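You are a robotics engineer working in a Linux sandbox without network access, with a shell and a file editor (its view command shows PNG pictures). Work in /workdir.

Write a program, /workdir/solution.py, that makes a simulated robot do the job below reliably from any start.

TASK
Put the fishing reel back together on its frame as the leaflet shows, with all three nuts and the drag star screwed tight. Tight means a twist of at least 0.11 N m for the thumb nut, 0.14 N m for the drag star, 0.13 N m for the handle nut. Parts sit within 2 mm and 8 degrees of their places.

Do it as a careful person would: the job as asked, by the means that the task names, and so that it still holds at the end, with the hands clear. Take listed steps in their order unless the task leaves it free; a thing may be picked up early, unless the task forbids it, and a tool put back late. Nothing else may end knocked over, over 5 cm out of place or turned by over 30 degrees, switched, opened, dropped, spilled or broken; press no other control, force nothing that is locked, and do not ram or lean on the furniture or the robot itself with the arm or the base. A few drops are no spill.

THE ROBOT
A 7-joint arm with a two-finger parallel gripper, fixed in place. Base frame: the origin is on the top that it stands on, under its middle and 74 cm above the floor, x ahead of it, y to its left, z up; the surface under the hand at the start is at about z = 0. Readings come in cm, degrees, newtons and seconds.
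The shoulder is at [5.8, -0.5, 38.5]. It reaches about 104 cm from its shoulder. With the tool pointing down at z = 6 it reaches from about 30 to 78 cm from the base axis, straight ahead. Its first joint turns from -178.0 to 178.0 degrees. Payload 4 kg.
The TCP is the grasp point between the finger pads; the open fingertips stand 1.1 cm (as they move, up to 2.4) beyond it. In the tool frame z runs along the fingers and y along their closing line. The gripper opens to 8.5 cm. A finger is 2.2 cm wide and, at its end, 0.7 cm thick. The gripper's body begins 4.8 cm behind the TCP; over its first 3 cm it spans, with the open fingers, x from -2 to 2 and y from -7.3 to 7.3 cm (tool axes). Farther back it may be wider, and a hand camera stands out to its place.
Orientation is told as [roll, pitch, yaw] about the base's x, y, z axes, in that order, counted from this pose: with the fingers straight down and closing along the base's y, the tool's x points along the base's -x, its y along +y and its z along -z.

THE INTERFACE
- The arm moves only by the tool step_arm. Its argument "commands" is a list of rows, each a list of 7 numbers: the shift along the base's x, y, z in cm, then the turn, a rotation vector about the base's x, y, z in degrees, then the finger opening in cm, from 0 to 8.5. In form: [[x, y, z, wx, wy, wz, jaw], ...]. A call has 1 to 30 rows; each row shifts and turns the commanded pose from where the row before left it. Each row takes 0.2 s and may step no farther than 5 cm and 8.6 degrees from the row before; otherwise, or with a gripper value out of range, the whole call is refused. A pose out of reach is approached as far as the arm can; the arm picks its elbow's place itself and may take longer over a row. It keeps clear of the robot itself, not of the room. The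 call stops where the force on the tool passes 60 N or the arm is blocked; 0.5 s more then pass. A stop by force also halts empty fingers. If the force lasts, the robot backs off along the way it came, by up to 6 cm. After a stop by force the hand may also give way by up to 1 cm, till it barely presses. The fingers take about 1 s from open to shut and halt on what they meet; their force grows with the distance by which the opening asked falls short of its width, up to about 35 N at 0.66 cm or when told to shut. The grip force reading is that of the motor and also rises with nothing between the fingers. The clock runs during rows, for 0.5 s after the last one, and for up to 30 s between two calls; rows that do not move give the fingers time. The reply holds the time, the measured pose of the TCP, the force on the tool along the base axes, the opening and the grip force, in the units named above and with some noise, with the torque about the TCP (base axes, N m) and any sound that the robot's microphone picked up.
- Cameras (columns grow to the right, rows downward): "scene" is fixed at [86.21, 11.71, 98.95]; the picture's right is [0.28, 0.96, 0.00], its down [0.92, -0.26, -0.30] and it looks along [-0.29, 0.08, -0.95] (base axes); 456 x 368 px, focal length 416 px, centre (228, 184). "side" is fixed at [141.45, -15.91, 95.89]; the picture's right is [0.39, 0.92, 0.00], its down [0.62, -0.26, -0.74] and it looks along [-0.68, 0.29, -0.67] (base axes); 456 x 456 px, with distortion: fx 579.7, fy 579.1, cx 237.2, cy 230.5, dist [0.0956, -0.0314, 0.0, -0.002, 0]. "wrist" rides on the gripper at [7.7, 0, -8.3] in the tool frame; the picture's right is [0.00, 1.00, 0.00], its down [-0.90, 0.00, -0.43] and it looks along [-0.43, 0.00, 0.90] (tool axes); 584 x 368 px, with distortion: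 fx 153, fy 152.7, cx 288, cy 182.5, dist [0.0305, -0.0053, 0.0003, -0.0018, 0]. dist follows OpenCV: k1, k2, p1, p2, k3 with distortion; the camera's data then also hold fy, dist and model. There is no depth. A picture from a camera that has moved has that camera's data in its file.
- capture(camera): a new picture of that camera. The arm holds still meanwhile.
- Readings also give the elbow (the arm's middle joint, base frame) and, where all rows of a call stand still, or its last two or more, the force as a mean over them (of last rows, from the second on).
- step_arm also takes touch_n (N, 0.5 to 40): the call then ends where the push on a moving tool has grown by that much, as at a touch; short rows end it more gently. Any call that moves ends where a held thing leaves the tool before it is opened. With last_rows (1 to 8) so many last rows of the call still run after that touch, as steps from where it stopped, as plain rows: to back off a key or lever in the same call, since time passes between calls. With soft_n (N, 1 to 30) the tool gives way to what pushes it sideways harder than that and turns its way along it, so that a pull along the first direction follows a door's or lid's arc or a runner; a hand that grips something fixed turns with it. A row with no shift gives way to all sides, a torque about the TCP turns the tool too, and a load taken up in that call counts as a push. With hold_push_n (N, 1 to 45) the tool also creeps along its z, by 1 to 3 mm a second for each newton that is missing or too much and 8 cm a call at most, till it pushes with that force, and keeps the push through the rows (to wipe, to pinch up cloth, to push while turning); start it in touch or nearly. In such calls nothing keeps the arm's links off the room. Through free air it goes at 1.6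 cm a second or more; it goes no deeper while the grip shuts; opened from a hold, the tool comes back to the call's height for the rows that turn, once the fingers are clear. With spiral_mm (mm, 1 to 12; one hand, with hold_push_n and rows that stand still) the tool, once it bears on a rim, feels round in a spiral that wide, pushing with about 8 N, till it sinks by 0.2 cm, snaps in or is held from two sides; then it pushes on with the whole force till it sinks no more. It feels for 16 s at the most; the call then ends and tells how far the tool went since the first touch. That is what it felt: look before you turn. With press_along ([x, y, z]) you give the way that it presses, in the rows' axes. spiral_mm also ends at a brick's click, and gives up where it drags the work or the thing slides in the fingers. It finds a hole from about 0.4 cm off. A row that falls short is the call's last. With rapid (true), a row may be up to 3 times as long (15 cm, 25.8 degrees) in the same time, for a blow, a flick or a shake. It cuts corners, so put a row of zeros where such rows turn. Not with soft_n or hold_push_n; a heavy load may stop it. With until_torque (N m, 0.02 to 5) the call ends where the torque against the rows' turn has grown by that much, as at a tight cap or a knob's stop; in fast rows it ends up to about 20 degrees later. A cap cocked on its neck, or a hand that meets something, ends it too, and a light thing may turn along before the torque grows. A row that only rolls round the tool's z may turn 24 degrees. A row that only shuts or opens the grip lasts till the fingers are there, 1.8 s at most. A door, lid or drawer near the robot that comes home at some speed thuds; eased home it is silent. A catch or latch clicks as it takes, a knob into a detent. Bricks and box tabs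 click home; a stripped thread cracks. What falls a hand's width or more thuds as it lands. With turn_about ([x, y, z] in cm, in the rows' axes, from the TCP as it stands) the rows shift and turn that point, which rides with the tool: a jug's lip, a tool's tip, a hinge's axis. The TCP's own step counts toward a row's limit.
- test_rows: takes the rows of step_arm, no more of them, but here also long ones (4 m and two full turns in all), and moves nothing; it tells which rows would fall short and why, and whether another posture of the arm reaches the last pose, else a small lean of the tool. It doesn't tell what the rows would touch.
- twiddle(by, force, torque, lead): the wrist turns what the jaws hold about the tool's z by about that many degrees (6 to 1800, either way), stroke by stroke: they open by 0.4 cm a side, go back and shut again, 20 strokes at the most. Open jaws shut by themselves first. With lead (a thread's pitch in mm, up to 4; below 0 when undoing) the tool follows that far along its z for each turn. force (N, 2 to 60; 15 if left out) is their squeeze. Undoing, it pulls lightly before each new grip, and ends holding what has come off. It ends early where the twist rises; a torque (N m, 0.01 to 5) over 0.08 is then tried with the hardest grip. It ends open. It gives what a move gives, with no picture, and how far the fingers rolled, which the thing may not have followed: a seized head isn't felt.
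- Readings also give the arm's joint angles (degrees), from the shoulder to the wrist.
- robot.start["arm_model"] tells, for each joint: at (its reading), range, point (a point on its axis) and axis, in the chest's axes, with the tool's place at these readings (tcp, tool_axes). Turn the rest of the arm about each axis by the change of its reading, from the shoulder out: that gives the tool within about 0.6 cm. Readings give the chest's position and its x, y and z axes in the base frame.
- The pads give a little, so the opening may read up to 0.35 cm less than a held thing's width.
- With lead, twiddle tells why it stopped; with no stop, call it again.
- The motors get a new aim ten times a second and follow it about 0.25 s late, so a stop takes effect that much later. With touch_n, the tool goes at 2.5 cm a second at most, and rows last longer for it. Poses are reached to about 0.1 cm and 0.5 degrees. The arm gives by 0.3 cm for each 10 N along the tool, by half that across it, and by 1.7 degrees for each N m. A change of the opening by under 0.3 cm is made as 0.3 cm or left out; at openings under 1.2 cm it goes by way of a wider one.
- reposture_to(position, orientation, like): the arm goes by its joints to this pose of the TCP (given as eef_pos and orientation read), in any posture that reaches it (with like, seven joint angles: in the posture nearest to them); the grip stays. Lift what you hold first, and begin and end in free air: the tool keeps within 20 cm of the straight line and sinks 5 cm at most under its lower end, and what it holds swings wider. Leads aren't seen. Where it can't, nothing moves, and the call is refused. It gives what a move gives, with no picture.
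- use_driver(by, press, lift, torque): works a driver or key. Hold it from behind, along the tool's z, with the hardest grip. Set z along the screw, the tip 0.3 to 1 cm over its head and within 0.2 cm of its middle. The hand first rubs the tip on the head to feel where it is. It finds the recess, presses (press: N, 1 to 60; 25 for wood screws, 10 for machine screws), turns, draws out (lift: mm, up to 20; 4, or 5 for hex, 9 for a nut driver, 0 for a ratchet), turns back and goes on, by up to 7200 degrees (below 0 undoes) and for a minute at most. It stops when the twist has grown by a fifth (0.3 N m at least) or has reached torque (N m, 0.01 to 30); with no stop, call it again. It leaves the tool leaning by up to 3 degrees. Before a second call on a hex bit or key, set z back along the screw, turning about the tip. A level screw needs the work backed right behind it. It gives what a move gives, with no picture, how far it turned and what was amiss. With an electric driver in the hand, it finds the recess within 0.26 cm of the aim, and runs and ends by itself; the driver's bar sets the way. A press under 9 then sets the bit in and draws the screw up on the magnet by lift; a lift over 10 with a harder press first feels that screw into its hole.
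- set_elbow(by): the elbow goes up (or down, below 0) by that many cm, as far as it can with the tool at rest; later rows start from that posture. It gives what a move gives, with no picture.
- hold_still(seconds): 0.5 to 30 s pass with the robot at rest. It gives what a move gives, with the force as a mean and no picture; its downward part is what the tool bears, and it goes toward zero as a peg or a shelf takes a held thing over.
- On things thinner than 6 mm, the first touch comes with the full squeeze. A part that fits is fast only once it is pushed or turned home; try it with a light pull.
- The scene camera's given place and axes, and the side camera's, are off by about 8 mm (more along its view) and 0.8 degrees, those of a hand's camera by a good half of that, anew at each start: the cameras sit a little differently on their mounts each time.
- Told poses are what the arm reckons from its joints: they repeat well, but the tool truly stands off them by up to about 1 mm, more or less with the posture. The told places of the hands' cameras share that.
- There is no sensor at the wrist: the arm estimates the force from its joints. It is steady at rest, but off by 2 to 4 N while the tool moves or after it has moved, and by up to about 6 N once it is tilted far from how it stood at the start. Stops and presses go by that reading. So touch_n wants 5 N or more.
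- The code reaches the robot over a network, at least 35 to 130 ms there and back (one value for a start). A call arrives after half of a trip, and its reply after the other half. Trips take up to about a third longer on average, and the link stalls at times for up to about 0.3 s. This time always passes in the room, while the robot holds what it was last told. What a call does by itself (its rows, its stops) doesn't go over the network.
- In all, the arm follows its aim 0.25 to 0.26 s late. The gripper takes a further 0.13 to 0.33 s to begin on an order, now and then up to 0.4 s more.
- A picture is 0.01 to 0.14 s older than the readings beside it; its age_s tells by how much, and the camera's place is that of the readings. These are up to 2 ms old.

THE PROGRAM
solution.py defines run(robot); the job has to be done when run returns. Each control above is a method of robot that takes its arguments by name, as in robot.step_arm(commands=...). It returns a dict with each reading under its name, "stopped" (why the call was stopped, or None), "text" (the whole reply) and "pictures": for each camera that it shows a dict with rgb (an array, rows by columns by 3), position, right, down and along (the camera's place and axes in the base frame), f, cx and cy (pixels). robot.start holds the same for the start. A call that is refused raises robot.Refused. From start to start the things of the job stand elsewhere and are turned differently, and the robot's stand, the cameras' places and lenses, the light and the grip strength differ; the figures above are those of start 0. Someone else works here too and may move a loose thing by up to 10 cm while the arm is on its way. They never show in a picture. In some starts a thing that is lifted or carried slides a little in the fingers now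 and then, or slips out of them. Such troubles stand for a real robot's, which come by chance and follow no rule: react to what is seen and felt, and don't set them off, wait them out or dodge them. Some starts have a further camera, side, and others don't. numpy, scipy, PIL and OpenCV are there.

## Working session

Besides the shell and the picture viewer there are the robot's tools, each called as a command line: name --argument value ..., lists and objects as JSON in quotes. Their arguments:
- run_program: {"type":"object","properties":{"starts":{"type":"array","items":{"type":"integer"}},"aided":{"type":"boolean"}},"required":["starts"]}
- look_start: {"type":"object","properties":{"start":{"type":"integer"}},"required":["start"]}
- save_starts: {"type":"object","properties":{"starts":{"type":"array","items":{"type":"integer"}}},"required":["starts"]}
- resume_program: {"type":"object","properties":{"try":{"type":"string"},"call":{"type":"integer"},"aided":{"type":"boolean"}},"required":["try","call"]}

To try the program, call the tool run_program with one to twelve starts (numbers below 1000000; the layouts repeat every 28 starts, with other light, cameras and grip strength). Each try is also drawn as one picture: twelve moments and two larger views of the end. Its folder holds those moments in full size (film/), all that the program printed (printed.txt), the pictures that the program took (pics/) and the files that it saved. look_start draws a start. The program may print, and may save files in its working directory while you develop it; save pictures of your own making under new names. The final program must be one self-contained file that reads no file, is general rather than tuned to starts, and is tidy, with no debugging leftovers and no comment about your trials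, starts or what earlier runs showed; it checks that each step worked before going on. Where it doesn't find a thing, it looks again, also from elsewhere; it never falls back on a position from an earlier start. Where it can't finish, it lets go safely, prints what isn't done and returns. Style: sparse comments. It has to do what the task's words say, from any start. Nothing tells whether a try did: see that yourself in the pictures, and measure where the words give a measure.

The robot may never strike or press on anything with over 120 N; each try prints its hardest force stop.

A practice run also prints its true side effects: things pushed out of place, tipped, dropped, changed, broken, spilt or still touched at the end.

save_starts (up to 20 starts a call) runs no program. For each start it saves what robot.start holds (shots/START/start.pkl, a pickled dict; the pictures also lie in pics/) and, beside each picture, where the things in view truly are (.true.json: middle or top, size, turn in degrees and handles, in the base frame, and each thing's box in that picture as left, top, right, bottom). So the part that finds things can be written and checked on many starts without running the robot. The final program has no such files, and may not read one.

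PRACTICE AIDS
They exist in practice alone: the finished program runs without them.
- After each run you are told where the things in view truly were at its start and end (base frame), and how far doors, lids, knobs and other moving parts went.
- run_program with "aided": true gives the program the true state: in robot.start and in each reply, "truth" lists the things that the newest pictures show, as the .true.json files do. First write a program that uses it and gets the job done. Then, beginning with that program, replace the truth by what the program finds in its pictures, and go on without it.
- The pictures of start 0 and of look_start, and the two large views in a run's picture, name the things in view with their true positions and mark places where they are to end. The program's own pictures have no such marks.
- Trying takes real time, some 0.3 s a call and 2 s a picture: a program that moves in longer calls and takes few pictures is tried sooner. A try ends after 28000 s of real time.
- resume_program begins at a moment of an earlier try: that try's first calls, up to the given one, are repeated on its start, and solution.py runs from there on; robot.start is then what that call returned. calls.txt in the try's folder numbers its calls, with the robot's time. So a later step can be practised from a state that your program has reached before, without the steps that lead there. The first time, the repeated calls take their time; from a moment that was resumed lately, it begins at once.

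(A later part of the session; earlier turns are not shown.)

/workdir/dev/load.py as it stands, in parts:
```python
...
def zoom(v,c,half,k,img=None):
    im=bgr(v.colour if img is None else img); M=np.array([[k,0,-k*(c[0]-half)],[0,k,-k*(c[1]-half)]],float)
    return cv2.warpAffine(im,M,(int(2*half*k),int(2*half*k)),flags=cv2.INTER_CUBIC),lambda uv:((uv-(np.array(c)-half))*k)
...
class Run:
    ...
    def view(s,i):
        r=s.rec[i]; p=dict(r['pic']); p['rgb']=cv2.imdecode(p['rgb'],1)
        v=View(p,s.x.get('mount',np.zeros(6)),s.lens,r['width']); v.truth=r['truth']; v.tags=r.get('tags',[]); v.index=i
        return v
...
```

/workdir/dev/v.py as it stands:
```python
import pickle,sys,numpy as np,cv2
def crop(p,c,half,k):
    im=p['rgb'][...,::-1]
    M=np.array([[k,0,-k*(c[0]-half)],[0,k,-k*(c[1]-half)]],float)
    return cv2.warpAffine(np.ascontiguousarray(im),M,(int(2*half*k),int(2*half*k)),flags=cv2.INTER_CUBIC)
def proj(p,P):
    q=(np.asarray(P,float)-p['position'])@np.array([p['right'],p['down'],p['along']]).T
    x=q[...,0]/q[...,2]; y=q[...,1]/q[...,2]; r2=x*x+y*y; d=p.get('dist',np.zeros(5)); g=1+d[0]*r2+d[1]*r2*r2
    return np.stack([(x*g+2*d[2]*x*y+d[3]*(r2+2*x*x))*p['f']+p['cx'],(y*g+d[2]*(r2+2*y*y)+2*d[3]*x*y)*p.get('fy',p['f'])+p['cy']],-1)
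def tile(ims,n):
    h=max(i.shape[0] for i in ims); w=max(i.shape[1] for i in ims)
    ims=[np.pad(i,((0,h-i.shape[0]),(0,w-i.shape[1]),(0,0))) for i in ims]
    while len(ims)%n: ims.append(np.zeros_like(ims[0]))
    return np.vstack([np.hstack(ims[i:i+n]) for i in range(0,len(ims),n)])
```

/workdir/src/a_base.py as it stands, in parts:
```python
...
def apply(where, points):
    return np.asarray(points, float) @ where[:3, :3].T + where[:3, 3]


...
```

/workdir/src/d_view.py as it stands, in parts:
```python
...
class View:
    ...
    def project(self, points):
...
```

run_program --starts '[100,101,102,103,104,105,106,107,108,109,110,111]'

```text
start 100: the program ran to its end; ended at 1284 s after 394 calls; force stops 0; side effects: none; picture: runs/019_start100/film.png
truly, at the start (base frame, cm): line spool middle [44.9, 45.4, 4.1], turned -79.0 degrees; bridge plate middle [39.9, 9.4, 3.7], turned 141.0 degrees; pinion middle [20.6, 43.1, 0.7], turned -134.0 degrees; main gear middle [50.1, 21.0, 0.5], turned -94.0 degrees; drag washer middle [19.7, 31.7, 1.7], turned -36.0 degrees; drag sleeve middle [57.3, 22.2, 1.4], turned 104.0 degrees; side cover middle [57.6, 47.2, 1.9], turned 2.0 degrees; paddle handle middle [82.1, 21.8, 1.6], turned 155.0 degrees; thumb nut middle [38.8, 38.4, 0.8], turned -143.0 degrees; thumb nut middle [77.7, 39.4, 0.8], turned 72.0 degrees; drag star middle [69.4, 23.1, 0.5], turned -158.0 degrees; handle nut middle [67.9, 57.0, 0.9], turned 22.0 degrees
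truly, at the end (base frame, cm): line spool middle [50.0, 34.0, 6.6], turned -109.0 degrees; bridge plate middle [50.0, 33.7, 12.1], turned 0.0 degrees; pinion middle [50.0, 34.0, 9.6], turned -91.0 degrees; main gear middle [50.0, 31.3, 9.4], turned -34.0 degrees; drag washer middle [50.0, 31.4, 10.1], turned -48.0 degrees; drag sleeve middle [50.1, 31.4, 11.6], turned 96.0 degrees; side cover middle [50.0, 33.6, 10.7], turned 1.0 degrees; paddle handle middle [50.1, 31.3, 15.5], turned 180.0 degrees; thumb nut middle [46.5, 34.6, 12.0], turned 165.0 degrees; thumb nut middle [53.6, 34.6, 12.0], turned 50.0 degrees; drag star middle [50.0, 31.3, 13.5], turned -147.0 degrees; handle nut middle [50.0, 31.3, 15.3], turned 5.0 degrees; spool block middle [31.0, 42.0, 0.7], turned 0.0 degrees; washer peg middle [19.7, 31.7, 1.1], turned -36.0 degrees; leaflet middle [42.3, 67.5, 13.3], turned 2.0 degrees
The reel is assembled, with its nuts and the drag star tight.

start 101: the program ran to its end; ended at 1279 s after 398 calls; force stops 0; side effects: none; picture: runs/019_start101/film.png
truly, at the start (base frame, cm): line spool middle [62.8, 49.3, 4.1], turned -149.0 degrees; bridge plate middle [78.5, 19.4, 3.7], turned 41.0 degrees; pinion middle [40.0, 21.1, 0.7], turned -94.0 degrees; main gear middle [40.3, 47.8, 0.5], turned -77.0 degrees; drag washer middle [78.2, 47.7, 1.7], turned 143.0 degrees; drag sleeve middle [10.4, 37.9, 1.4], turned 81.0 degrees; side cover middle [30.0, 52.2, 1.9], turned -69.0 degrees; paddle handle middle [28.7, 31.1, 1.6], turned 175.0 degrees; thumb nut middle [27.0, 41.1, 0.8], turned 22.0 degrees; thumb nut middle [13.1, 48.7, 0.8], turned 175.0 degrees; drag star middle [3.9, 43.8, 0.5], turned 116.0 degrees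; handle nut middle [60.3, 35.5, 0.9], turned -136.0 degrees
truly, at the end (base frame, cm): line spool middle [44.9, 36.0, 6.6], turned -164.0 degrees; bridge plate middle [45.0, 36.4, 12.1], turned 179.0 degrees; pinion middle [44.9, 36.0, 9.6], turned -6.0 degrees; main gear middle [45.0, 38.8, 9.4], turned -40.0 degrees; drag washer middle [45.0, 38.8, 10.1], turned 58.0 degrees; drag sleeve middle [45.0, 38.8, 11.6], turned 5.0 degrees; side cover middle [45.0, 36.4, 10.7], turned 179.0 degrees; paddle handle middle [44.9, 38.8, 15.5], turned -180.0 degrees; thumb nut middle [48.5, 35.4, 12.0], turned -65.0 degrees; thumb nut middle [41.4, 35.4, 12.0], turned 115.0 degrees; drag star middle [45.0, 38.7, 13.5], turned 32.0 degrees; handle nut middle [45.0, 38.7, 15.3], turned -123.0 degrees; leaflet middle [41.7, 4.1, 13.3], turned -174.0 degrees; spool block middle [64.0, 28.0, 0.7], turned -180.0 degrees
The reel is assembled, with its nuts and the drag star tight.

start 102: the program ran to its end; ended at 500 s after 212 calls; force stops 0; side effects: none; picture: runs/019_start102/film.png
truly, at the start (base frame, cm): line spool middle [33.6, 16.5, 4.1], turned 96.0 degrees; bridge plate middle [16.3, 40.7, 3.7], turned -159.0 degrees; pinion middle [53.5, 9.0, 0.7], turned 127.0 degrees; main gear middle [39.8, 29.4, 0.5], turned 69.0 degrees; drag washer middle [27.7, 26.9, 1.7], turned 8.0 degrees; drag sleeve middle [57.4, 21.6, 1.4], turned -125.0 degrees; side cover middle [68.3, 17.8, 1.9], turned 128.0 degrees; paddle handle middle [67.6, 45.6, 1.6], turned -163.0 degrees; thumb nut middle [80.1, 23.9, 0.8], turned 6.0 degrees; thumb nut middle [47.7, 21.8, 0.8], turned -142.0 degrees; drag star middle [83.6, 35.0, 0.5], turned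 44.0 degrees; handle nut middle [56.1, 41.1, 0.9], turned 104.0 degrees; spool block middle [36.0, 37.0, 0.7], turned 0.0 degrees; washer peg middle [27.7, 26.9, 1.1], turned 8.0 degrees; leaflet middle [60.9, 63.3, 13.3], turned 0.0 degrees
truly, at the end (base frame, cm): line spool middle [55.0, 29.1, 6.6], turned 82.0 degrees; bridge plate middle [55.1, 28.6, 12.1], turned 1.0 degrees; pinion middle [49.2, 21.2, 0.8], turned -30.0 degrees; main gear middle [39.8, 29.4, 0.5], turned 69.0 degrees; drag washer middle [27.7, 26.9, 1.7], turned 8.0 degrees; drag sleeve middle [57.4, 21.6, 1.4], turned -125.0 degrees; side cover middle [68.3, 17.8, 1.9], turned 128.0 degrees; paddle handle middle [67.6, 45.6, 1.6], turned -163.0 degrees; thumb nut middle [80.1, 23.9, 0.8], turned 6.0 degrees; thumb nut middle [47.7, 21.8, 0.8], turned -141.0 degrees; drag star middle [83.6, 35.0, 0.5], turned 44.0 degrees; handle nut middle [56.1, 41.1, 0.9], turned 104.0 degrees; washer peg middle [27.7, 26.9, 1.1], turned 8.0 degrees; spool block middle [36.0, 37.0, 0.7], turned 0.0 degrees; leaflet middle [60.9, 63.3, 13.3], turned 0.0 degrees
Stopped: there is no way to take hold of the pinion. Not done: pinion, main gear, drag washer, drag sleeve, side cover, thumb nut, thumb nut, drag star, paddle handle, handle nut.

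start 103: the program ran to its end; ended at 1303 s after 441 calls; force stops 0; side effects: none; picture: runs/019_start103/film.png
truly, at the start (base frame, cm): line spool middle [20.0, 34.0, 4.6], turned 12.0 degrees; bridge plate middle [2.6, 42.6, 3.7], turned 116.0 degrees; pinion middle [30.6, 29.3, 0.7], turned 97.0 degrees; main gear middle [34.5, 21.5, 0.5], turned -74.0 degrees; drag washer middle [17.4, 18.0, 1.7], turned -37.0 degrees; drag sleeve middle [39.0, 49.0, 1.4], turned -22.0 degrees; side cover middle [51.3, 46.3, 1.9], turned 163.0 degrees; paddle handle middle [53.8, 19.9, 1.6], turned 141.0 degrees; thumb nut middle [42.5, 42.7, 0.8], turned 83.0 degrees; thumb nut middle [57.0, 30.9, 0.8], turned 56.0 degrees; drag star middle [64.7, 23.9, 0.5], turned 161.0 degrees; handle nut middle [25.2, 49.0, 0.9], turned -29.0 degrees
truly, at the end (base frame, cm): line spool middle [40.0, 33.9, 6.6], turned -45.0 degrees; bridge plate middle [39.9, 33.6, 12.1], turned -1.0 degrees; pinion middle [39.9, 34.0, 9.6], turned 52.0 degrees; main gear middle [39.9, 31.3, 9.4], turned -19.0 degrees; drag washer middle [39.9, 31.3, 10.1], turned -27.0 degrees; drag sleeve middle [40.0, 31.3, 11.6], turned -38.0 degrees; side cover middle [40.1, 33.6, 10.7], turned 0.0 degrees; paddle handle middle [39.8, 31.3, 15.5], turned -180.0 degrees; thumb nut middle [43.6, 34.6, 12.0], turned 27.0 degrees; thumb nut middle [36.5, 34.6, 12.0], turned 7.0 degrees; drag star middle [39.9, 31.3, 13.5], turned -178.0 degrees; handle nut middle [39.9, 31.3, 15.3], turned -58.0 degrees; spool block middle [20.0, 34.1, 0.7], turned 12.0 degrees; washer peg middle [17.4, 18.0, 1.1], turned -37.0 degrees; leaflet middle [40.0, 63.9, 13.3], turned 0.0 degrees
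The reel is assembled, with its nuts and the drag star tight.

start 104: the program ran to its end; ended at 1460 s after 507 calls; force stops 0; side effects: none; picture: runs/019_start104/film.png
truly, at the start (base frame, cm): line spool middle [43.6, 57.4, 4.1], turned -136.0 degrees; bridge plate middle [18.9, 29.5, 3.7], turned 10.0 degrees; pinion middle [44.8, 32.5, 0.7], turned 22.0 degrees; main gear middle [33.6, 45.2, 0.5], turned -62.0 degrees; drag washer middle [22.4, 49.1, 1.7], turned -109.0 degrees; drag sleeve middle [25.2, 15.0, 1.4], turned 16.0 degrees; side cover middle [43.4, 0.8, 1.9], turned 60.0 degrees; paddle handle middle [34.4, 12.5, 1.6], turned -3.0 degrees; thumb nut middle [37.4, 37.2, 0.8], turned 39.0 degrees; thumb nut middle [36.9, -14.4, 0.8], turned -58.0 degrees; drag star middle [28.3, -0.1, 0.5], turned 79.0 degrees; handle nut middle [46.4, 27.4, 0.9], turned 77.0 degrees; spool block middle [42.0, 44.0, 0.7], turned -90.0 degrees; leaflet middle [63.3, 37.5, 13.3], turned -80.0 degrees; washer peg middle [22.4, 49.1, 1.1], turned -109.0 degrees
truly, at the end (base frame, cm): line spool middle [34.0, 24.9, 6.6], turned 105.0 degrees; bridge plate middle [33.6, 24.9, 12.1], turned -89.0 degrees; pinion middle [34.0, 24.9, 9.6], turned -65.0 degrees; main gear middle [31.3, 24.9, 9.4], turned -110.0 degrees; drag washer middle [31.4, 24.9, 10.1], turned 150.0 degrees; drag sleeve middle [31.3, 24.9, 11.6], turned 47.0 degrees; side cover middle [33.6, 24.9, 10.7], turned -91.0 degrees; paddle handle middle [31.3, 24.9, 15.5], turned 90.0 degrees; thumb nut middle [34.6, 28.5, 12.0], turned 33.0 degrees; thumb nut middle [34.6, 21.4, 12.0], turned 48.0 degrees; drag star middle [31.3, 24.9, 13.5], turned 138.0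 degrees; handle nut middle [31.3, 24.9, 15.3], turned 88.0 degrees; washer peg middle [22.4, 49.1, 1.1], turned -109.0 degrees; spool block middle [42.0, 44.0, 0.7], turned -90.0 degrees
The reel is assembled, with its nuts and the drag star tight.

start 105: the program ran to its end; ended at 1563 s after 480 calls; force stops 0; side effects: none; picture: runs/019_start105/film.png
truly, at the start (base frame, cm): line spool middle [53.9, 25.5, 4.1], turned -11.0 degrees; bridge plate middle [18.3, 23.0, 3.7], turned -159.0 degrees; pinion middle [45.4, 8.7, 0.7], turned -121.0 degrees; main gear middle [50.8, 0.4, 0.5], turned -54.0 degrees; drag washer middle [29.2, 11.6, 1.7], turned 12.0 degrees; drag sleeve middle [71.9, 9.9, 1.4], turned 3.0 degrees; side cover middle [75.0, 21.1, 1.9], turned 85.0 degrees; paddle handle middle [87.9, 3.7, 1.6], turned 138.0 degrees; thumb nut middle [68.5, 1.6, 0.8], turned 15.0 degrees; thumb nut middle [78.7, 8.4, 0.8], turned -146.0 degrees; drag star middle [75.5, -13.0, 0.5], turned 18.0 degrees; handle nut middle [62.0, 24.3, 0.9], turned -5.0 degrees; leaflet middle [52.0, 44.0, 13.3], turned 3.0 degrees; spool block middle [36.0, 22.0, 0.7], turned 0.0 degrees; washer peg middle [29.2, 11.6, 1.1], turned 12.0 degrees
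truly, at the end (base frame, cm): line spool middle [55.0, 14.0, 6.6], turned -26.0 degrees; bridge plate middle [55.0, 13.7, 12.1], turned 1.0 degrees; pinion middle [55.0, 14.0, 9.6], turned -152.0 degrees; main gear middle [55.0, 11.4, 9.4], turned 33.0 degrees; drag washer middle [55.0, 11.3, 10.1], turned -75.0 degrees; drag sleeve middle [55.0, 11.4, 11.6], turned -9.0 degrees; side cover middle [55.0, 13.6, 10.7], turned 0.0 degrees; paddle handle middle [55.1, 11.4, 15.5], turned 180.0 degrees; thumb nut middle [58.5, 14.6, 12.0], turned 15.0 degrees; thumb nut middle [51.4, 14.6, 12.0], turned -154.0 degrees; drag star middle [55.0, 11.3, 13.5], turned 47.0 degrees; handle nut middle [55.0, 11.3, 15.3], turned -22.0 degrees; spool block middle [36.0, 22.0, 0.7], turned 0.0 degrees; washer peg middle [29.2, 11.6, 1.1], turned 12.0 degrees; leaflet middle [52.0, 44.0, 13.3], turned 3.0 degrees
The reel is assembled, with its nuts and the drag star tight.

start 106: the program ran to its end; ended at 1352 s after 450 calls; force stops 0; side effects: none; picture: runs/019_start106/film.png
truly, at the start (base frame, cm): line spool middle [1.2, 37.9, 4.1], turned 149.0 degrees; bridge plate middle [33.9, 16.0, 3.7], turned -50.0 degrees; pinion middle [36.5, 35.9, 0.7], turned -80.0 degrees; main gear middle [34.1, 30.0, 0.5], turned -78.0 degrees; drag washer middle [22.6, 25.2, 1.7], turned -29.0 degrees; drag sleeve middle [51.7, 9.4, 1.4], turned 80.0 degrees; side cover middle [69.9, 34.8, 1.9], turned 108.0 degrees; paddle handle middle [46.1, 42.9, 1.6], turned -17.0 degrees; thumb nut middle [49.5, 19.3, 0.8], turned 157.0 degrees; thumb nut middle [78.5, 37.5, 0.8], turned -104.0 degrees; drag star middle [62.4, 16.4, 0.5], turned 65.0 degrees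; handle nut middle [46.7, 35.8, 0.9], turned -81.0 degrees
truly, at the end (base frame, cm): line spool middle [44.9, 29.0, 6.6], turned 44.0 degrees; bridge plate middle [45.0, 28.7, 12.1], turned 0.0 degrees; pinion middle [45.0, 29.0, 9.6], turned -140.0 degrees; main gear middle [44.9, 26.4, 9.4], turned -161.0 degrees; drag washer middle [45.0, 26.4, 10.1], turned -30.0 degrees; drag sleeve middle [45.0, 26.3, 11.6], turned 96.0 degrees; side cover middle [45.1, 28.6, 10.7], turned 1.0 degrees; paddle handle middle [45.0, 26.4, 15.5], turned 0.0 degrees; thumb nut middle [41.5, 29.6, 12.0], turned 148.0 degrees; thumb nut middle [48.6, 29.6, 12.0], turned -111.0 degrees; drag star middle [45.0, 26.3, 13.5], turned 77.0 degrees; handle nut middle [45.0, 26.3, 15.3], turned -86.0 degrees; washer peg middle [22.5, 25.2, 1.1], turned -29.0 degrees; spool block middle [26.0, 37.0, 0.7], turned 0.0 degrees; leaflet middle [47.6, 60.7, 13.3], turned 8.0 degrees
The reel is assembled, with its nuts and the drag star tight.

start 107: the program ran to its end; ended at 1358 s after 436 calls; force stops 0; side effects: none; picture: runs/019_start107/film.png
truly, at the start (base frame, cm): line spool middle [67.0, -21.4, 4.1], turned 171.0 degrees; bridge plate middle [70.7, -36.7, 3.7], turned -37.0 degrees; pinion middle [64.7, -10.1, 0.7], turned -108.0 degrees; main gear middle [76.4, -10.0, 0.5], turned -25.0 degrees; drag washer middle [77.4, -29.5, 1.7], turned 158.0 degrees; drag sleeve middle [30.3, 2.3, 1.4], turned 17.0 degrees; side cover middle [63.1, 8.3, 1.9], turned 136.0 degrees; paddle handle middle [25.8, 14.1, 1.6], turned -10.0 degrees; thumb nut middle [57.9, -12.1, 0.8], turned 115.0 degrees; thumb nut middle [42.3, 30.5, 0.8], turned 156.0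 degrees; drag star middle [43.5, 21.6, 0.5], turned 19.0 degrees; handle nut middle [37.4, 0.2, 0.9], turned 119.0 degrees; leaflet middle [30.5, -25.6, 13.3], turned 138.0 degrees; spool block middle [58.0, -25.5, 0.7], turned 135.0 degrees
truly, at the end (base frame, cm): line spool middle [50.2, -6.4, 6.6], turned 156.0 degrees; bridge plate middle [50.6, -6.1, 12.1], turned 135.0 degrees; pinion middle [50.2, -6.4, 9.6], turned -108.0 degrees; main gear middle [52.2, -4.5, 9.4], turned 46.0 degrees; drag washer middle [52.2, -4.5, 10.1], turned -104.0 degrees; drag sleeve middle [52.1, -4.4, 11.6], turned 8.0 degrees; side cover middle [50.5, -6.1, 10.7], turned 135.0 degrees; paddle handle middle [52.2, -4.4, 15.5], turned -45.0 degrees; thumb nut middle [52.3, -9.3, 12.0], turned 90.0 degrees; thumb nut middle [47.3, -4.3, 12.0], turned 77.0 degrees; drag star middle [52.2, -4.5, 13.5], turned -12.0 degrees; handle nut middle [52.2, -4.5, 15.3], turned 108.0 degrees; leaflet middle [30.5, -25.6, 13.3], turned 138.0 degrees; spool block middle [58.0, -25.5, 0.7], turned 135.0 degrees
The reel is assembled, with its nuts and the drag star tight.

start 108: the program ran to its end; ended at 1315 s after 418 calls; force stops 0; side effects: none; picture: runs/019_start108/film.png
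truly, at the start (base frame, cm): line spool middle [52.5, 48.5, 4.1], turned -167.0 degrees; bridge plate middle [16.9, 22.6, 3.7], turned -15.0 degrees; pinion middle [36.2, 34.2, 0.7], turned -88.0 degrees; main gear middle [25.6, 63.8, 0.5], turned -130.0 degrees; drag washer middle [38.2, 59.2, 1.7], turned -107.0 degrees; drag sleeve middle [31.0, 13.5, 1.4], turned -165.0 degrees; side cover middle [45.1, 26.6, 1.9], turned 138.0 degrees; paddle handle middle [30.8, -6.3, 1.6], turned 104.0 degrees; thumb nut middle [14.3, 9.1, 0.8], turned -29.0 degrees; thumb nut middle [35.8, 0.1, 0.8], turned 120.0 degrees; drag star middle [17.2, -4.8, 0.5], turned 149.0 degrees; handle nut middle [20.3, 39.4, 0.9], turned -44.0 degrees
truly, at the end (base frame, cm): line spool middle [34.0, 25.0, 6.6], turned -136.0 degrees; bridge plate middle [33.6, 24.9, 12.1], turned -91.0 degrees; main gear middle [31.3, 25.0, 9.4], turned 154.0 degrees; drag washer middle [31.3, 24.9, 10.1], turned -137.0 degrees; drag sleeve middle [31.3, 24.9, 11.6], turned -129.0 degrees; side cover middle [33.7, 24.9, 10.7], turned -90.0 degrees; paddle handle middle [31.3, 25.0, 15.5], turned 90.0 degrees; thumb nut middle [34.6, 21.4, 12.0], turned -155.0 degrees; thumb nut middle [34.6, 28.5, 12.0], turned 137.0 degrees; drag star middle [31.3, 25.0, 13.5], turned -163.0 degrees; handle nut middle [31.3, 25.0, 15.3], turned -71.0 degrees; spool block middle [42.0, 44.0, 0.7], turned -90.0 degrees
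The reel is assembled, with its nuts and the drag star tight.

start 109: the program ran to its end; ended at 1431 s after 525 calls; force stops 0; side effects: none; picture: runs/019_start109/film.png
truly, at the start (base frame, cm): line spool middle [42.1, -1.9, 4.1], turned 87.0 degrees; bridge plate middle [17.2, 27.2, 3.7], turned 111.0 degrees; pinion middle [61.7, 13.1, 0.7], turned -63.0 degrees; main gear middle [38.8, 10.4, 0.5], turned 25.0 degrees; drag washer middle [17.6, -8.7, 1.7], turned -35.0 degrees; drag sleeve middle [53.4, -12.0, 1.4], turned 40.0 degrees; side cover middle [65.7, 22.8, 1.9], turned -101.0 degrees; paddle handle middle [67.2, -2.7, 1.6], turned 112.0 degrees; thumb nut middle [74.2, 1.9, 0.8], turned 174.0 degrees; thumb nut middle [83.6, 4.0, 0.8], turned 70.0 degrees; drag star middle [90.0, 1.3, 0.5], turned 150.0 degrees; handle nut middle [57.2, 0.3, 0.9], turned -161.0 degrees; spool block middle [31.0, 17.0, 0.7], turned 0.0 degrees
truly, at the end (base frame, cm): line spool middle [50.0, 8.9, 6.6], turned 102.0 degrees; bridge plate middle [50.0, 8.6, 12.1], turned 0.0 degrees; pinion middle [50.0, 9.0, 9.6], turned -17.0 degrees; main gear middle [50.1, 6.3, 9.4], turned 89.0 degrees; drag washer middle [50.0, 6.3, 10.1], turned -45.0 degrees; drag sleeve middle [50.0, 6.3, 11.6], turned 71.0 degrees; side cover middle [50.0, 8.6, 10.7], turned -1.0 degrees; paddle handle middle [50.0, 6.2, 15.5], turned -180.0 degrees; thumb nut middle [53.6, 9.6, 12.0], turned 158.0 degrees; thumb nut middle [46.5, 9.6, 12.0], turned 36.0 degrees; drag star middle [50.0, 6.3, 13.5], turned 151.0 degrees; handle nut middle [50.0, 6.3, 15.3], turned -153.0 degrees; leaflet middle [47.4, 42.0, 13.3], turned -3.0 degrees; spool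 block middle [31.0, 17.0, 0.7], turned 0.0 degrees
The reel is assembled, with its nuts and the drag star tight.

start 110: the program ran to its end; ended at 1283 s after 444 calls; force stops 0; side effects: none; picture: runs/019_start110/film.png
truly, at the start (base frame, cm): line spool middle [64.1, 30.0, 4.1], turned -136.0 degrees; bridge plate middle [50.1, 29.8, 3.7], turned 134.0 degrees; pinion middle [66.0, 13.8, 0.7], turned 113.0 degrees; main gear middle [63.6, 2.1, 0.5], turned 62.0 degrees; drag washer middle [69.4, 34.3, 1.7], turned -139.0 degrees; drag sleeve middle [67.4, 18.2, 1.4], turned -128.0 degrees; side cover middle [31.8, -20.0, 1.9], turned 132.0 degrees; paddle handle middle [14.9, 6.1, 1.6], turned -50.0 degrees; thumb nut middle [43.3, 17.4, 0.8], turned 141.0 degrees; thumb nut middle [44.2, 11.9, 0.8], turned 23.0 degrees; drag star middle [45.3, -1.7, 0.5], turned 49.0 degrees; handle nut middle [59.6, 20.9, 0.9], turned -138.0 degrees
truly, at the end (base frame, cm): line spool middle [55.9, 7.7, 6.6], turned -136.0 degrees; bridge plate middle [55.6, 8.0, 12.1], turned -135.0 degrees; pinion middle [55.8, 7.7, 9.6], turned 7.0 degrees; main gear middle [53.9, 9.7, 9.4], turned 25.0 degrees; drag washer middle [54.0, 9.6, 10.1], turned -180.0 degrees; drag sleeve middle [54.0, 9.6, 11.6], turned -129.0 degrees; side cover middle [55.5, 8.0, 10.7], turned -134.0 degrees; paddle handle middle [54.0, 9.7, 15.5], turned -144.0 degrees; thumb nut middle [53.8, 4.8, 12.0], turned 132.0 degrees; thumb nut middle [58.8, 9.9, 12.0], turned -12.0 degrees; drag star middle [54.0, 9.7, 13.5], turned 59.0 degrees; handle nut middle [54.0, 9.7, 15.3], turned -130.0 degrees; washer peg middle [69.4, 34.2, 1.1], turned -139.0 degrees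; spool block middle [75.0, 15.6, 0.7], turned -135.0 degrees
Stopped: the handle does not lie along the frame. Not done: the handle.

start 111: the program ran to its end; ended at 1368 s after 470 calls; force stops 0; side effects: none; picture: runs/019_start111/film.png
truly, at the start (base frame, cm): line spool middle [73.6, 27.2, 4.1], turned -33.0 degrees; bridge plate middle [92.1, 33.7, 3.7], turned -47.0 degrees; pinion middle [69.7, 33.9, 0.7], turned -26.0 degrees; main gear middle [59.2, 41.0, 0.5], turned 135.0 degrees; drag washer middle [75.9, 45.9, 1.7], turned -174.0 degrees; drag sleeve middle [75.8, 17.8, 1.4], turned -86.0 degrees; side cover middle [42.3, 24.9, 1.9], turned -120.0 degrees; paddle handle middle [48.5, 0.1, 1.6], turned 123.0 degrees; thumb nut middle [35.3, 2.6, 0.8], turned -106.0 degrees; thumb nut middle [56.9, -27.8, 0.8], turned 131.0 degrees; drag star middle [50.1, -11.1, 0.5], turned 55.0 degrees; handle nut middle [58.6, 26.6, 0.9], turned 109.0 degrees
truly, at the end (base frame, cm): line spool middle [63.0, 14.9, 6.6], turned 12.0 degrees; bridge plate middle [62.6, 15.1, 12.1], turned -135.0 degrees; pinion middle [62.9, 14.9, 9.6], turned -70.0 degrees; main gear middle [61.0, 16.8, 9.4], turned 45.0 degrees; drag washer middle [60.9, 16.8, 10.1], turned 76.0 degrees; drag sleeve middle [61.0, 16.8, 11.6], turned -86.0 degrees; side cover middle [62.7, 15.1, 10.7], turned -136.0 degrees; paddle handle middle [61.0, 16.8, 15.5], turned -135.0 degrees; thumb nut middle [65.9, 16.9, 12.0], turned -123.0 degrees; thumb nut middle [60.8, 11.9, 12.0], turned -173.0 degrees; drag star middle [61.0, 16.8, 13.5], turned 93.0 degrees; handle nut middle [61.0, 16.8, 15.3], turned 91.0 degrees; spool block middle [82.0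, 22.6, 0.7], turned -135.0 degrees; washer peg middle [75.9, 45.9, 1.1], turned -174.0 degrees
The reel is assembled, with its nuts and the drag star tight.
```

```bash
cd /workdir; grep -v "   \. " runs/019_start102/log.txt | sed -n '/DONE bridge/,$p' | sed -E 's/ r[0-9]+\]/]/; s/ +/ /g' | cut -c1-170 | head -24; grep -h "HANDLE" runs/019_*/log.txt | awk '{print $NF}' | tr '\n' ' '; sed -n '/DONE drag star/,$p' runs/019_start110/log.txt | sed -E 's/ r[0-9]+\]/]/; s/ +/ /g; s/ q \[.*\]//' | cut -c1-200 | head -70
```

```text
[186s #81 p23] DONE bridge plate
[196s #84 p24] confirm pinion [53.43 9.05 0. ] moved 0.054 up 1.0 score 0.655 1 
[196s #84 p24] grasp pinion direct True tilt 0.0 0.0 opening 2.62 of 12 r 48.298
[199s #87 p25] confirm pinion [53.43 9.04 0. ] moved 0.012 up 1.0 score 0.575 2 
[206s #94 p26] gripped pinion 1.48 0.045
[210s #97 p26] SLIP pinion [53.5 9.03 6.77]
[210s #97 p26] SEEK pinion [53.5 9.03 0. ] 27
[227s #104 p29] found pinion [49.56 21.85 0.8 ] -29.556 0.0 0.475
[238s #110 p32] stray pinion [49.54 21.52 1.1 ] 0.396
[238s #110 p32] stray pinion [49.14 22.72 3.1 ] 0.188
[238s #110 p32] fallen pinion [49.54 21.52 1.1 ] (array([49.13, 21.13, 0.8 ]), 90, 842) (array([49.14, 21.13, 0.78]), 90, 838) (array([49.13, 21.12, 0.79]), 88, 836) 0
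[238s #110 p32] confirm pinion [49.55 21.87 0.8 ] moved 0.001 up 0.0 score 0.528 3 (0, 90)
[238s #110 p32] confirm thumb nut [47.58 21.92 0. ] moved 0.013 up 1.0 score 0.575 1 
[238s #110 p32] TROUBLE there is no way to take hold of the pinion
[250s #116 p35] stray pinion [49.14 21.53 1.5 ] 0.392
[250s #116 p35] stray pinion [48.74 22.73 3.5 ] 0.187
[250s #116 p35] fallen pinion [49.14 21.53 1.5 ] (array([49.14, 21.13, 0.8 ]), 90, 768) (array([49.14, 21.12, 0.76]), 90, 759) (array([49.14, 21.12, 0.77]), 90, 760) 0
[250s #116 p35] confirm pinion [48.86 20.64 0.8 ] moved 1.402 up 0.0 score 0.521 3 (0, 90)
[250s #116 p35] confirm thumb nut [47.56 21.91 0. ] moved 0.028 up 1.0 score 0.559 1 
[250s #116 p35] TROUBLE there is no way to take hold of the pinion
[266s #122 p38] stray pinion [49.67 22.17 1.1 ] 0.373
[266s #122 p38] stray pinion [48.87 22.57 3.5 ] 0.192
[266s #122 p38] fallen pinion [49.67 22.17 1.1 ] (array([49.28, 21.38, 0.8 ]), 90, 809) (array([49.01, 21.81, 1.52]), 90, 354) (array([49.14, 21.13, 0.81]), 89, 819) 0
[266s #122 p38] confirm pinion [49.57 21.85 0.8 ] moved 1.4 up 0.0 score 0.517 3 (0, 90)
0.218 0.913 1.164 0.58 0.657 0.264 0.612 0.736 0.084 8.968 0.027 [969s #336 p55] DONE drag star
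[970s #337 p55] . step 1 p [54.02, 9.63, 22.31] o [0.4, 0.5, 62.8] F [0.3, -0.8, 0.6] w 6.16 g 0.1 
[977s #338 p55] . repo 0 p [16.09, 6.55, 15.52] o [0.1, -30.1, -147.2] F [1.5, -0.8, 0.7] w 6.16 g 0.0 
[977s #339 p56] confirm paddle handle [14.95 6.08 0. ] moved 0.256 up 1.0 score 0.529 1 
[977s #339 p56] grasp paddle handle direct False tilt 30.0 30.0 opening 2.9 of 20 r 10.815
[980s #340 p56] . step 1 p [16.1, 6.56, 15.51] o [0.2, -30.1, -147.3] F [1.4, -0.8, 0.7] w 2.89 g 0.1
[982s #341 p56] . repo 0 p [20.15, 4.29, 7.27] o [0.1, -30.2, -137.9] F [-0.6, -2.6, 1.0] w 2.89 g 0.1 
[982s #342 p57] confirm paddle handle [14.99 6.1 0. ] moved 0.048 up 1.0 score 0.587 2 
[983s #343 p57] . step 1 p [19.96, 4.06, 6.86] o [0.2, -30.0, -138.8] F [1.1, -2.7, 0.7] w 2.89 g 0.1 
[984s #344 p57] . step 1 p [19.91, 4.15, 6.84] o [-0.3, -29.8, -138.5] F [-0.1, -3.3, 1.3] w 2.89 g 0.0 
[984s #345 p57] . step 1 p [19.84, 4.03, 6.84] o [0.2, -30.0, -138.8] F [0.5, -2.5, 1.4] w 2.89 g 0.0 
[985s #346 p57] . step 1 p [19.93, 4.15, 6.85] o [0.2, -30.0, -138.8] F [-0.1, -2.8, 1.3] w 2.89 g 0.0 
[987s #347 p57] . step 4 {'touch_n': 8.0} p [18.35, 2.77, 3.37] o [0.2, -30.1, -138.8] F [0.2, -1.0, 0.9] w 2.89 g 0.0 
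[988s #348 p57] . step 1 p [18.35, 2.77, 3.39] o [0.2, -30.0, -138.8] F [0.3, -0.8, 1.3] w 1.84 g 23.6
[988s #349 p58] gripped paddle handle 1.84 0.146
[990s #350 p58] . step 3 p [18.41, 2.75, 4.58] o [0.2, -30.0, -138.8] F [1.0, -1.4, -0.5] w 1.84 g 23.9 
[990s #350 p58] STAGE paddle handle [40.85 19.7 0. ] 1.0
[992s #351 p58] . step 4 p [29.31, 12.42, 8.17] o [-0.4, -30.3, -138.4] F [-0.2, -2.7, -1.5] w 1.84 g 23.6 
[994s #352 p58] . repo 0 p [42.41, 15.19, 7.66] o [0.3, -29.9, -165.2] F [0.8, -2.0, 0.8] w 1.84 g 23.8 
[998s #353 p58] . step 12 {'touch_n': 8.0} p [42.47, 15.19, 3.36] o [0.3, -29.9, -165.1] F [-1.4, -1.4, 1.7] w 1.84 g 24.2
[999s #354 p58] . step 1 p [42.46, 15.19, 3.35] o [0.3, -29.9, -165.1] F [-1.3, -1.3, 1.3] w 3.0 g 0.0
[1000s #355 p58] . step 1 p [42.41, 15.3, 4.33] o [0.3, -29.8, -165.1] F [1.0, -1.6, 2.6] w 3.0 g 0.0 
[1001s #356 p58] . step 2 p [42.44, 15.25, 10.35] o [0.3, -29.8, -165.1] F [0.0, 0.2, -0.9] w 3.0 g 0.1 
[1005s #357 p58] . repo 0 p [34.2, 15.97, 10.52] o [0.2, -0.2, -150.6] F [0.3, -0.8, -1.3] w 3.0 g 0.1 
[1007s #359 p59] . repo 0 p [38.61, 8.09, 10.51] o [0.1, -0.3, -150.6] F [0.2, -2.3, -0.8] w 3.0 g 0.0 
[1009s #361 p60] . repo 0 p [29.72, 23.75, 10.58] o [-0.1, -0.1, -150.6] F [-0.2, -0.2, 1.6] w 3.0 g 0.2 
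[1009s #362 p61] confirm paddle handle [40.87 19.65 0. ] moved 0.049 up 1.0 score 0.789 3 (0, 90)
[1009s #362 p61] grasp paddle handle direct True tilt 0.0 0.0 opening 2.88 of 12 r 40.026
[1013s #363 p61] . step 1 p [29.73, 23.73, 10.58] o [-0.1, -0.1, -150.6] F [-0.1, 0.1, 1.6] w 3.0 g 0.1
[1018s #364 p61] . repo 0 p [40.97, 19.65, 7.0] o [-0.2, 0.0, -76.4] F [-0.2, -1.3, -0.2] w 3.0 g 0.1 
[1018s #365 p62] confirm paddle handle [40.89 19.64 0. ] moved 0.023 up 1.0 score 0.804 2 
[1020s #366 p62] . step 1 p [40.97, 19.65, 6.51] o [-0.2, -0.1, -76.4] F [-0.1, -0.9, 0.5] w 3.0 g 0.1 
[1020s #367 p62] . step 1 p [40.8, 19.59, 6.34] o [0.2, 0.0, -75.8] F [0.3, -2.2, 0.4] w 3.0 g 0.0 
[1021s #368 p62] . step 1 p [40.92, 19.66, 6.49] o [0.3, 0.0, -76.4] F [-0.4, -2.3, 0.8] w 3.0 g 0.0 
[1022s #369 p62] . step 1 p [40.94, 19.65, 6.49] o [-0.2, 0.0, -76.4] F [-0.6, -2.5, 1.2] w 3.0 g 0.0 
[1024s #370 p62] . step 4 {'touch_n': 8.0} p [40.94, 19.66, 2.39] o [-0.2, -0.1, -76.3] F [0.5, -1.8, -1.0] w 3.0 g 0.2 
[1025s #371 p62] . step 1 p [40.92, 19.64, 2.45] o [-0.2, -0.1, -76.4] F [0.1, -1.9, -0.5] w 1.77 g 24.5
[1025s #372 p63] gripped paddle handle 1.77 0.128
[1026s #373 p63] . step 2 p [40.91, 19.66, 3.64] o [-0.2, 0.0, -76.4] F [-0.9, -1.8, -1.4] w 1.77 g 23.7 
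[1029s #374 p63] . step 2 p [40.87, 19.65, 9.53] o [-0.3, -0.1, -76.4] F [0.6, -2.3, -1.1] w 1.77 g 24.2 
[1032s #375 p63] . repo 0 p [54.03, 9.48, 25.32] o [-0.1, -0.1, -135.1] F [0.2, -2.2, -0.5] w 1.77 g 23.9 
[1035s #376 p63] . step 2 {'touch_n': 8.0} p [53.96, 9.55, 19.36] o [-0.1, -0.1, -135.0] F [0.6, 0.1, -0.8] w 1.77 g 23.6 
[1035s #377 p64] slide paddle handle 0.204 0.19 0.0
[1036s #378 p64] . step 1 p [53.96, 9.54, 19.35] o [-0.1, -0.1, -135.0] F [0.6, 0.2, -0.8] w 1.77 g 24.3
[1037s #379 p64] . step 1 p [53.98, 9.62, 19.3] o [-0.1, -0.2, -135.5] F [1.5, -1.1, -0.5] w 1.77 g 23.6 
[1038s #380 p64] . step 1 p [53.99, 9.61, 19.43] o [-0.5, 0.1, -135.1] F [1.9, -0.3, -0.4] w 1.77 g 24.0 
[1039s #381 p64] . step 1 p [53.93, 9.53, 19.36] o [0.0, -0.1, -135.0] F [1.7, -0.3, 0.2] w 1.77 g 24.0 
[1041s #382 p64] . step 9 {'touch_n': 8.0} p [53.97, 9.53, 16.4] o [-0.1, -0.1, -135.0] F [0.5, -0.8, 1.4] w 1.77 g 23.3
[1041s #382 p64] foot paddle handle 0.05
[1042s #383 p64] . step 1 p [53.97, 9.53, 16.4] o [-0.1, -0.1, -135.0] F [0.9, -0.7, 0.9] w 2.68 g 0.1
[1043s #384 p64] . step 1 p [53.94, 9.53, 17.38] o [0.0, -0.1, -135.0] F [0.0, -2.5, 0.7] w 2.68 g 0.0 
[1043s #384 p64] DONE paddle handle
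[1045s #385 p64] . step 3 p [53.88, 9.55, 26.39] o [-0.1, -0.1, -135.1] F [1.4, -2.0, 1.2] w 2.68 g 0.0 
[1049s #386 p64] . repo 0 p [52.03, 21.97, 14.13] o [0.1, -0.2, 171.1] F [-0.4, -2.5, 1.3] w 2.68 g 0.0 
[1050s #387 p64] . step 1 p [51.98, 21.95, 11.15] o [0.1, -0.2, 171.1] F [-0.1, -2.0, 1.3] w 2.68 g 0.1 
[1050s #388 p65] confirm handle nut [59.58 20.81 0. ] moved 0.019 up 1.0 score 0.663 1 
[1050s #388 p65] grasp handle nut direct True tilt 0.0 0.0 opening 3.17 of 13 r 57.484
[1053s #389 p65] . step 1 p [52.02, 21.96, 11.2] o [0.0, -0.2, 171.1] F [0.0, -2.1, 1.6] w 3.19 g 0.1
[1054s #390 p65] . step 1 p [52.04, 21.98, 14.23] o [0.0, -0.1, 171.1] F [0.6, -0.1, 1.2] w 3.19 g 0.0 
[1056s #391 p65] . repo 0 p [59.64, 20.78, 16.05] o [0.1, -0.1, -164.9] F [0.5, 0.8, 0.6] w 3.19 g 0.1 
[1057s #392 p65] . step 3 p [59.64, 20.78, 7.04] o [0.1, -0.1, -164.9] F [0.5, -0.1, 2.3] w 3.19 g 0.1 
[1057s #393 p66] confirm handle nut [59.58 20.83 0. ] moved 0.011 up 1.0 score 0.673 2 
[1058s #394 p66] . step 1 p [59.63, 20.79, 6.58] o [0.1, 0.0, -164.9] F [0.2, 0.0, 2.7] w 3.19 g 0.0 
[1059s #395 p66] . step 1 p [59.58, 20.9, 6.54] o [0.1, -0.1, -164.9] F [1.1, -0.9, 2.0] w 3.19 g 0.1 
[1060s #396 p66] . step 1 p [59.61, 20.8, 6.52] o [0.1, -0.1, -164.9] F [0.3, -0.3, 2.2] w 3.19 g 0.0 
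[1061s #397 p66] . step 1 p [59.52, 20.86, 6.53] o [-0.5, 0.0, -165.4] F [0.0, -1.1, 0.2] w 3.19 g 0.0 
[1063s #398 p66] . step 4 {'touch_n': 8.0} p [59.51, 20.83, 2.45] o [-0.4, -0.1, -165.4] F [1.0, -0.5, 0.5] w 3.19 g 0.0 
[1064s #399 p66] . step 1 p [59.51, 20.83, 2.47] o [-0.5, 0.4, -165.4] F [0.4, -1.3, 0.6] w 2.07 g 24.4
[1064s #400 p67] gripped handle nut 2.07 0.079
[1065s #401 p67] . step 3 p [59.51, 20.84, 3.72] o [-0.5, 0.4, -165.4] F [0.3, -1.6, -1.0] w 2.07 g 24.1 
```

```bash
cd /workdir; grep -hE "\] (SLIP|TROUBLE|STAGE|SEEK|SPIRAL|fallen)" -H runs/019_*/log.txt | grep -v start102 | sed -E 's/runs.019_start//; s/.log.txt:\[[0-9]+s #[0-9]+ p[0-9]+ r[0-9]+\]//; s/ +/ /g' | cut -c1-150 | grep -v SEEK
```

```text
100 SPIRAL bridge plate -0.002 0.222
100 SPIRAL main gear -0.14 0.098
101 SPIRAL bridge plate -0.005 0.113
101 SPIRAL main gear -0.14 0.25
101 SPIRAL side cover -0.06 0.159
103 TROUBLE the side cover slid in the fingers
103 STAGE side cover [45.92 12.95 0. ] 1.0
103 SPIRAL paddle handle -0.0 0.281
104 TROUBLE the line spool has moved
104 SPIRAL bridge plate 0.043 0.116
104 SLIP main gear [33.56 45.25 6.61]
104 fallen main gear [34.29 45.57 1.5 ] (array([33.92, 45.57, 0.6 ]), 0, 6030) (array([33.92, 45.57, 0.54]), 0, 5789) (array([33.92, 45.57, 0.54]), 1,
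104 TROUBLE the side cover slid in the fingers
104 STAGE side cover [55. 3.89 0. ] 1.0
104 SPIRAL thumb nut -0.069 0.181
104 STAGE drag star [ 46. -11.11 0. ] 1.0
105 SPIRAL bridge plate 0.105 0.226
105 SPIRAL main gear -0.01 0.171
105 SPIRAL side cover 0.25 0.269
105 SLIP paddle handle [45.6 18.39 20.55]
105 fallen paddle handle [48.75 33.69 6.3 ] (array([49.5 , 33.33, 0.9 ]), 90, 146) (array([50.25, 33.24, 11.61]), 0, 208) (array([50.51, 32.75, 11.47]
105 fallen paddle handle [38.25 33.49 6.3 ] (array([38.82, 33.1 , 0.9 ]), 90, 133) (array([38.86, 33.68, 5.33]), 90, 72) (array([40.68, 33.15, 0.34]),
105 fallen paddle handle [61.78 1.89 3.5 ] (array([62.22, 0.98, 0.91]), 0, 5012) (array([61.87, 1.53, 2.42]), 0, 2914) (array([62.22, 0.98, 0.77]), 1,
105 SLIP paddle handle [62.2 1.01 17.3 ]
105 fallen paddle handle [61.79 1.99 3.5 ] (array([62.16, 1.14, 0.91]), 0, 4810) (array([61.82, 1.71, 2.38]), 0, 3310) (array([62.15, 1.14, 0.76]), 1,
106 SPIRAL main gear -0.02 0.145
106 TROUBLE the thumb nut slid in the fingers
106 STAGE thumb nut [44.94 14.04 0. ] 1.0
107 SPIRAL bridge plate -0.042 0.045
107 TROUBLE the grip missed the pinion
107 SPIRAL main gear -0.14 0.201
107 SPIRAL drag washer -0.05 0.121
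108 STAGE drag star [ 42.97 -17.05 0. ] 1.0
109 TROUBLE the thumb nut slid in the fingers
109 STAGE thumb nut [47.01 23.93 0. ] 1.0
109 SPIRAL thumb nut 0.5 0.147
109 SPIRAL thumb nut 0.599 0.277
109 SPIRAL thumb nut 0.64 0.101
109 SPIRAL thumb nut 0.7 0.198
109 TROUBLE the thumb nut did not go on
109 STAGE thumb nut [47.01 23.93 0. ] 1.0
109 STAGE drag star [ 62.01 -12.07 0. ] 1.0
110 STAGE paddle handle [40.85 19.7 0. ] 1.0
111 TROUBLE the line spool slid in the fingers
111 STAGE line spool [59.84 -3.1 0. ] 1.0
111 STAGE bridge plate [44.84 38.9 0. ] 1.0
111 TROUBLE the pinion has moved
```

```bash
cd /workdir; sed -n '/gripped handle nut/,$p' runs/019_start110/log.txt | sed -E 's/ r[0-9]+\]/]/; s/^\[[0-9]+s /[/; s/ +/ /g; s/ q \[[^]]*\]//' | cut -c1-260 | head -40; cat > /tmp/t.py <<'EOF'
exec(open('/workdir/dev/load.py').read())
r=Run('019_start110'); ims=[]; c=apply(r.x['frame'],(0,-2.7,14))
for i in (64,67,68,69,70,71):
    if i-1<len(r.rec):
        v=r.view(i-1); ims.append(zoom(v,v.project(c),110,1.5)[0])
ims=ims[:1]+ims[2:5]
r=Run('019_start102'); v=r.view(29); a=zoom(v,v.project(np.array((49.1,21.1,.8))),55,3)[0]
cv2.imwrite('/workdir/pics/m.png',np.hstack(ims[:3]+[a]))
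EOF
rm -f pics/m.png; python /tmp/t.py
```

```text
[#400 p67] gripped handle nut 2.07 0.079
[#401 p67] . step 3 p [59.51, 20.84, 3.72] o [-0.5, 0.4, -165.4] F [0.3, -1.6, -1.0] w 2.07 g 24.1 
[#402 p67] . step 6 p [59.5, 20.84, 24.75] o [-0.5, 0.4, -165.4] F [-0.5, 0.0, -0.2] w 2.07 g 24.1 
[#403 p67] . repo 0 p [53.91, 9.59, 22.41] o [-0.5, 0.5, 179.5] F [0.1, -0.8, 0.3] w 2.07 g 24.3 
[#404 p67] . step 1 {'touch_n': 8.0} p [53.91, 9.62, 19.35] o [-0.5, 0.5, 179.6] F [1.8, -0.8, -0.4] w 2.07 g 23.8 
[#405 p68] slide handle nut 0.211 -0.17 0.0
[#406 p68] . step 1 p [53.92, 9.62, 19.41] o [-0.5, 0.5, 179.6] F [1.8, -0.9, -0.4] w 2.07 g 23.9 ['mean force: [1.8, -0.87, -0.49]']
[#407 p68] . step 1 p [53.8, 9.67, 19.27] o [-0.5, 0.5, 179.5] F [2.8, -1.0, -1.0] w 2.07 g 24.4 
[#408 p68] . step 1 p [53.87, 9.6, 19.46] o [-0.5, 0.5, 179.6] F [1.4, -1.7, -1.5] w 2.07 g 24.0 
[#409 p68] . step 1 p [53.87, 9.61, 19.33] o [-0.3, 0.0, 179.6] F [1.9, -1.3, 0.3] w 2.07 g 23.9 
[#410 p68] . step 6 {'touch_n': 8.0} p [53.95, 9.62, 17.49] o [-0.3, 0.1, 179.5] F [1.3, -1.6, 2.9] w 2.03 g 23.8 ["stopped in row 6: the force on the tool changed by as much as was asked; the commanded pose now lies on the row's line, as far along as the tool
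[#410 p68] foot handle nut -0.151
[#411 p68] . step 1 p [53.95, 9.62, 17.48] o [-0.3, 0.0, 179.5] F [1.3, -1.5, 2.4] w 2.93 g 0.1 ['mean force: [1.32, -1.57, 2.59]']
[#412 p68] . step 1 p [53.94, 9.61, 18.51] o [-0.3, 0.1, 179.5] F [-0.8, -1.7, -0.3] w 2.93 g 0.1 
[#413 p68] . step 1 p [53.94, 9.61, 18.48] o [-0.3, 0.0, 179.5] F [-0.9, -1.6, -0.3] w 2.93 g 0.1 ['mean force: [-0.83, -1.64, -0.3]']
[#414 p68] . step 1 p [53.97, 9.62, 21.51] o [-0.3, 0.1, 179.5] F [-0.9, -0.3, -1.4] w 2.93 g 0.1 
[#415 p68] . repo 0 p [53.92, 9.64, 22.49] o [-0.3, 0.1, -180.0] F [-1.2, -1.2, 0.2] w 2.93 g 0.0 
[#416 p68] . step 1 p [53.98, 9.64, 20.42] o [-0.3, 0.0, -180.0] F [0.0, -2.9, -1.2] w 2.93 g 0.0 
[#417 p68] . step 1 p [53.88, 9.56, 20.42] o [0.2, 0.2, -180.0] F [0.6, -2.4, -0.6] w 2.93 g 0.1 
[#418 p68] . step 1 p [54.01, 9.59, 20.45] o [0.3, -0.3, -180.0] F [-0.5, -2.2, -0.5] w 2.93 g 0.0 
[#419 p68] . step 1 p [53.95, 9.69, 20.42] o [-0.3, 0.1, -180.0] F [-0.5, -2.0, -0.5] w 2.93 g 0.1 
[#420 p68] . step 3 {'touch_n': 8.0} p [53.88, 9.68, 17.86] o [-0.3, 0.0, -180.0] F [-1.2, -0.8, 1.9] w 2.93 g 0.0 
[#421 p68] . step 1 p [53.9, 9.67, 17.93] o [-0.3, 0.1, -180.0] F [-1.1, -0.8, 1.9] w 2.93 g 0.0 ['mean force: [-1.16, -0.79, 1.9]']
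[#422 p68] . step 1 p [53.91, 9.56, 17.89] o [0.2, 0.2, -180.0] F [-0.3, -1.4, 0.5] w 2.93 g 0.1 
[#423 p68] . step 1 p [53.94, 9.65, 17.8] o [-0.1, -0.3, -179.9] F [-1.4, -2.3, -0.2] w 2.93 g 0.1 
[#424 p68] . step 1 p [53.99, 9.66, 17.96] o [-0.1, -0.2, -179.9] F [-0.8, -2.4, -0.3] w 2.93 g 0.1 
[#425 p68] . twid 0 {'by': 720, 'torque': 0.20800000000000002, 'lead': 1} p [53.93, 9.61, 17.94] o [-0.4, -0.1, -0.4] F [-1.0, -0.3, -0.7] w 3.12 g 0.0 ['mean force: [-1.03, -0.23, -0.75]', 'fingers rolled: 720.0', 'strokes: 5']
[#425 p68] twiddled handle nut 15.026 720.0 0.0
[#426 p68] . step 1 p [53.92, 9.68, 17.68] o [0.1, 0.0, -0.4] F [0.2, -1.4, 0.9] w 3.12 g 0.1 
[#427 p68] . step 1 p [53.96, 9.58, 17.77] o [0.1, 0.0, -0.4] F [0.8, -1.8, 0.7] w 3.12 g 0.1 
[#428 p68] . step 1 p [53.86, 9.63, 17.67] o [0.1, 0.0, -0.4] F [0.5, -1.8, 1.0] w 3.12 g 0.2 
[#429 p68] . step 1 p [53.98, 9.57, 17.66] o [0.1, 0.0, -0.4] F [0.2, -2.0, 1.0] w 3.12 g 0.0 
[#430 p68] . twid 0 {'by': 720, 'torque': 0.20800000000000002, 'lead': 1} p [53.94, 9.63, 17.46] o [-0.1, 0.7, -0.8] F [-0.6, -0.2, -1.6] w 3.12 g 0.0 ['mean force: [-0.52, -0.21, -1.67]', 'fingers rolled: 720.0', 'strokes: 5']
[#430 p68] twiddled handle nut 14.546 1440.0 0.0
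[#431 p68] . step 1 p [53.94, 9.56, 17.52] o [0.2, -0.1, -0.7] F [0.5, -1.2, 0.3] w 3.12 g 0.1 
[#432 p68] . step 1 p [53.89, 9.67, 17.51] o [-0.3, -0.2, -0.8] F [1.2, -2.0, -0.9] w 3.12 g 0.0 
[#433 p68] . step 1 p [53.94, 9.59, 17.53] o [0.2, -0.1, -0.7] F [0.5, -0.9, -0.6] w 3.12 g 0.1 
[#434 p68] . twid 0 {'by': 720, 'torque': 0.20800000000000002, 'lead': 1} p [53.96, 9.61, 17.36] o [0.5, -0.2, 34.2] F [0.3, -1.3, 1.0] w 3.12 g 0.0 ['mean force: [0.33, -1.25, 1.03]', 'fingers rolled: 680.0', 'strokes: 6', 'stopped: the twist at the wrist ros
[#434 p68] twiddled handle nut 14.446 2120.0 0.208
[#435 p68] . step 4 p [53.97, 9.59, 21.39] o [0.4, -0.2, 34.2] F [0.4, -0.2, -0.8] w 3.12 g 0.1 
```

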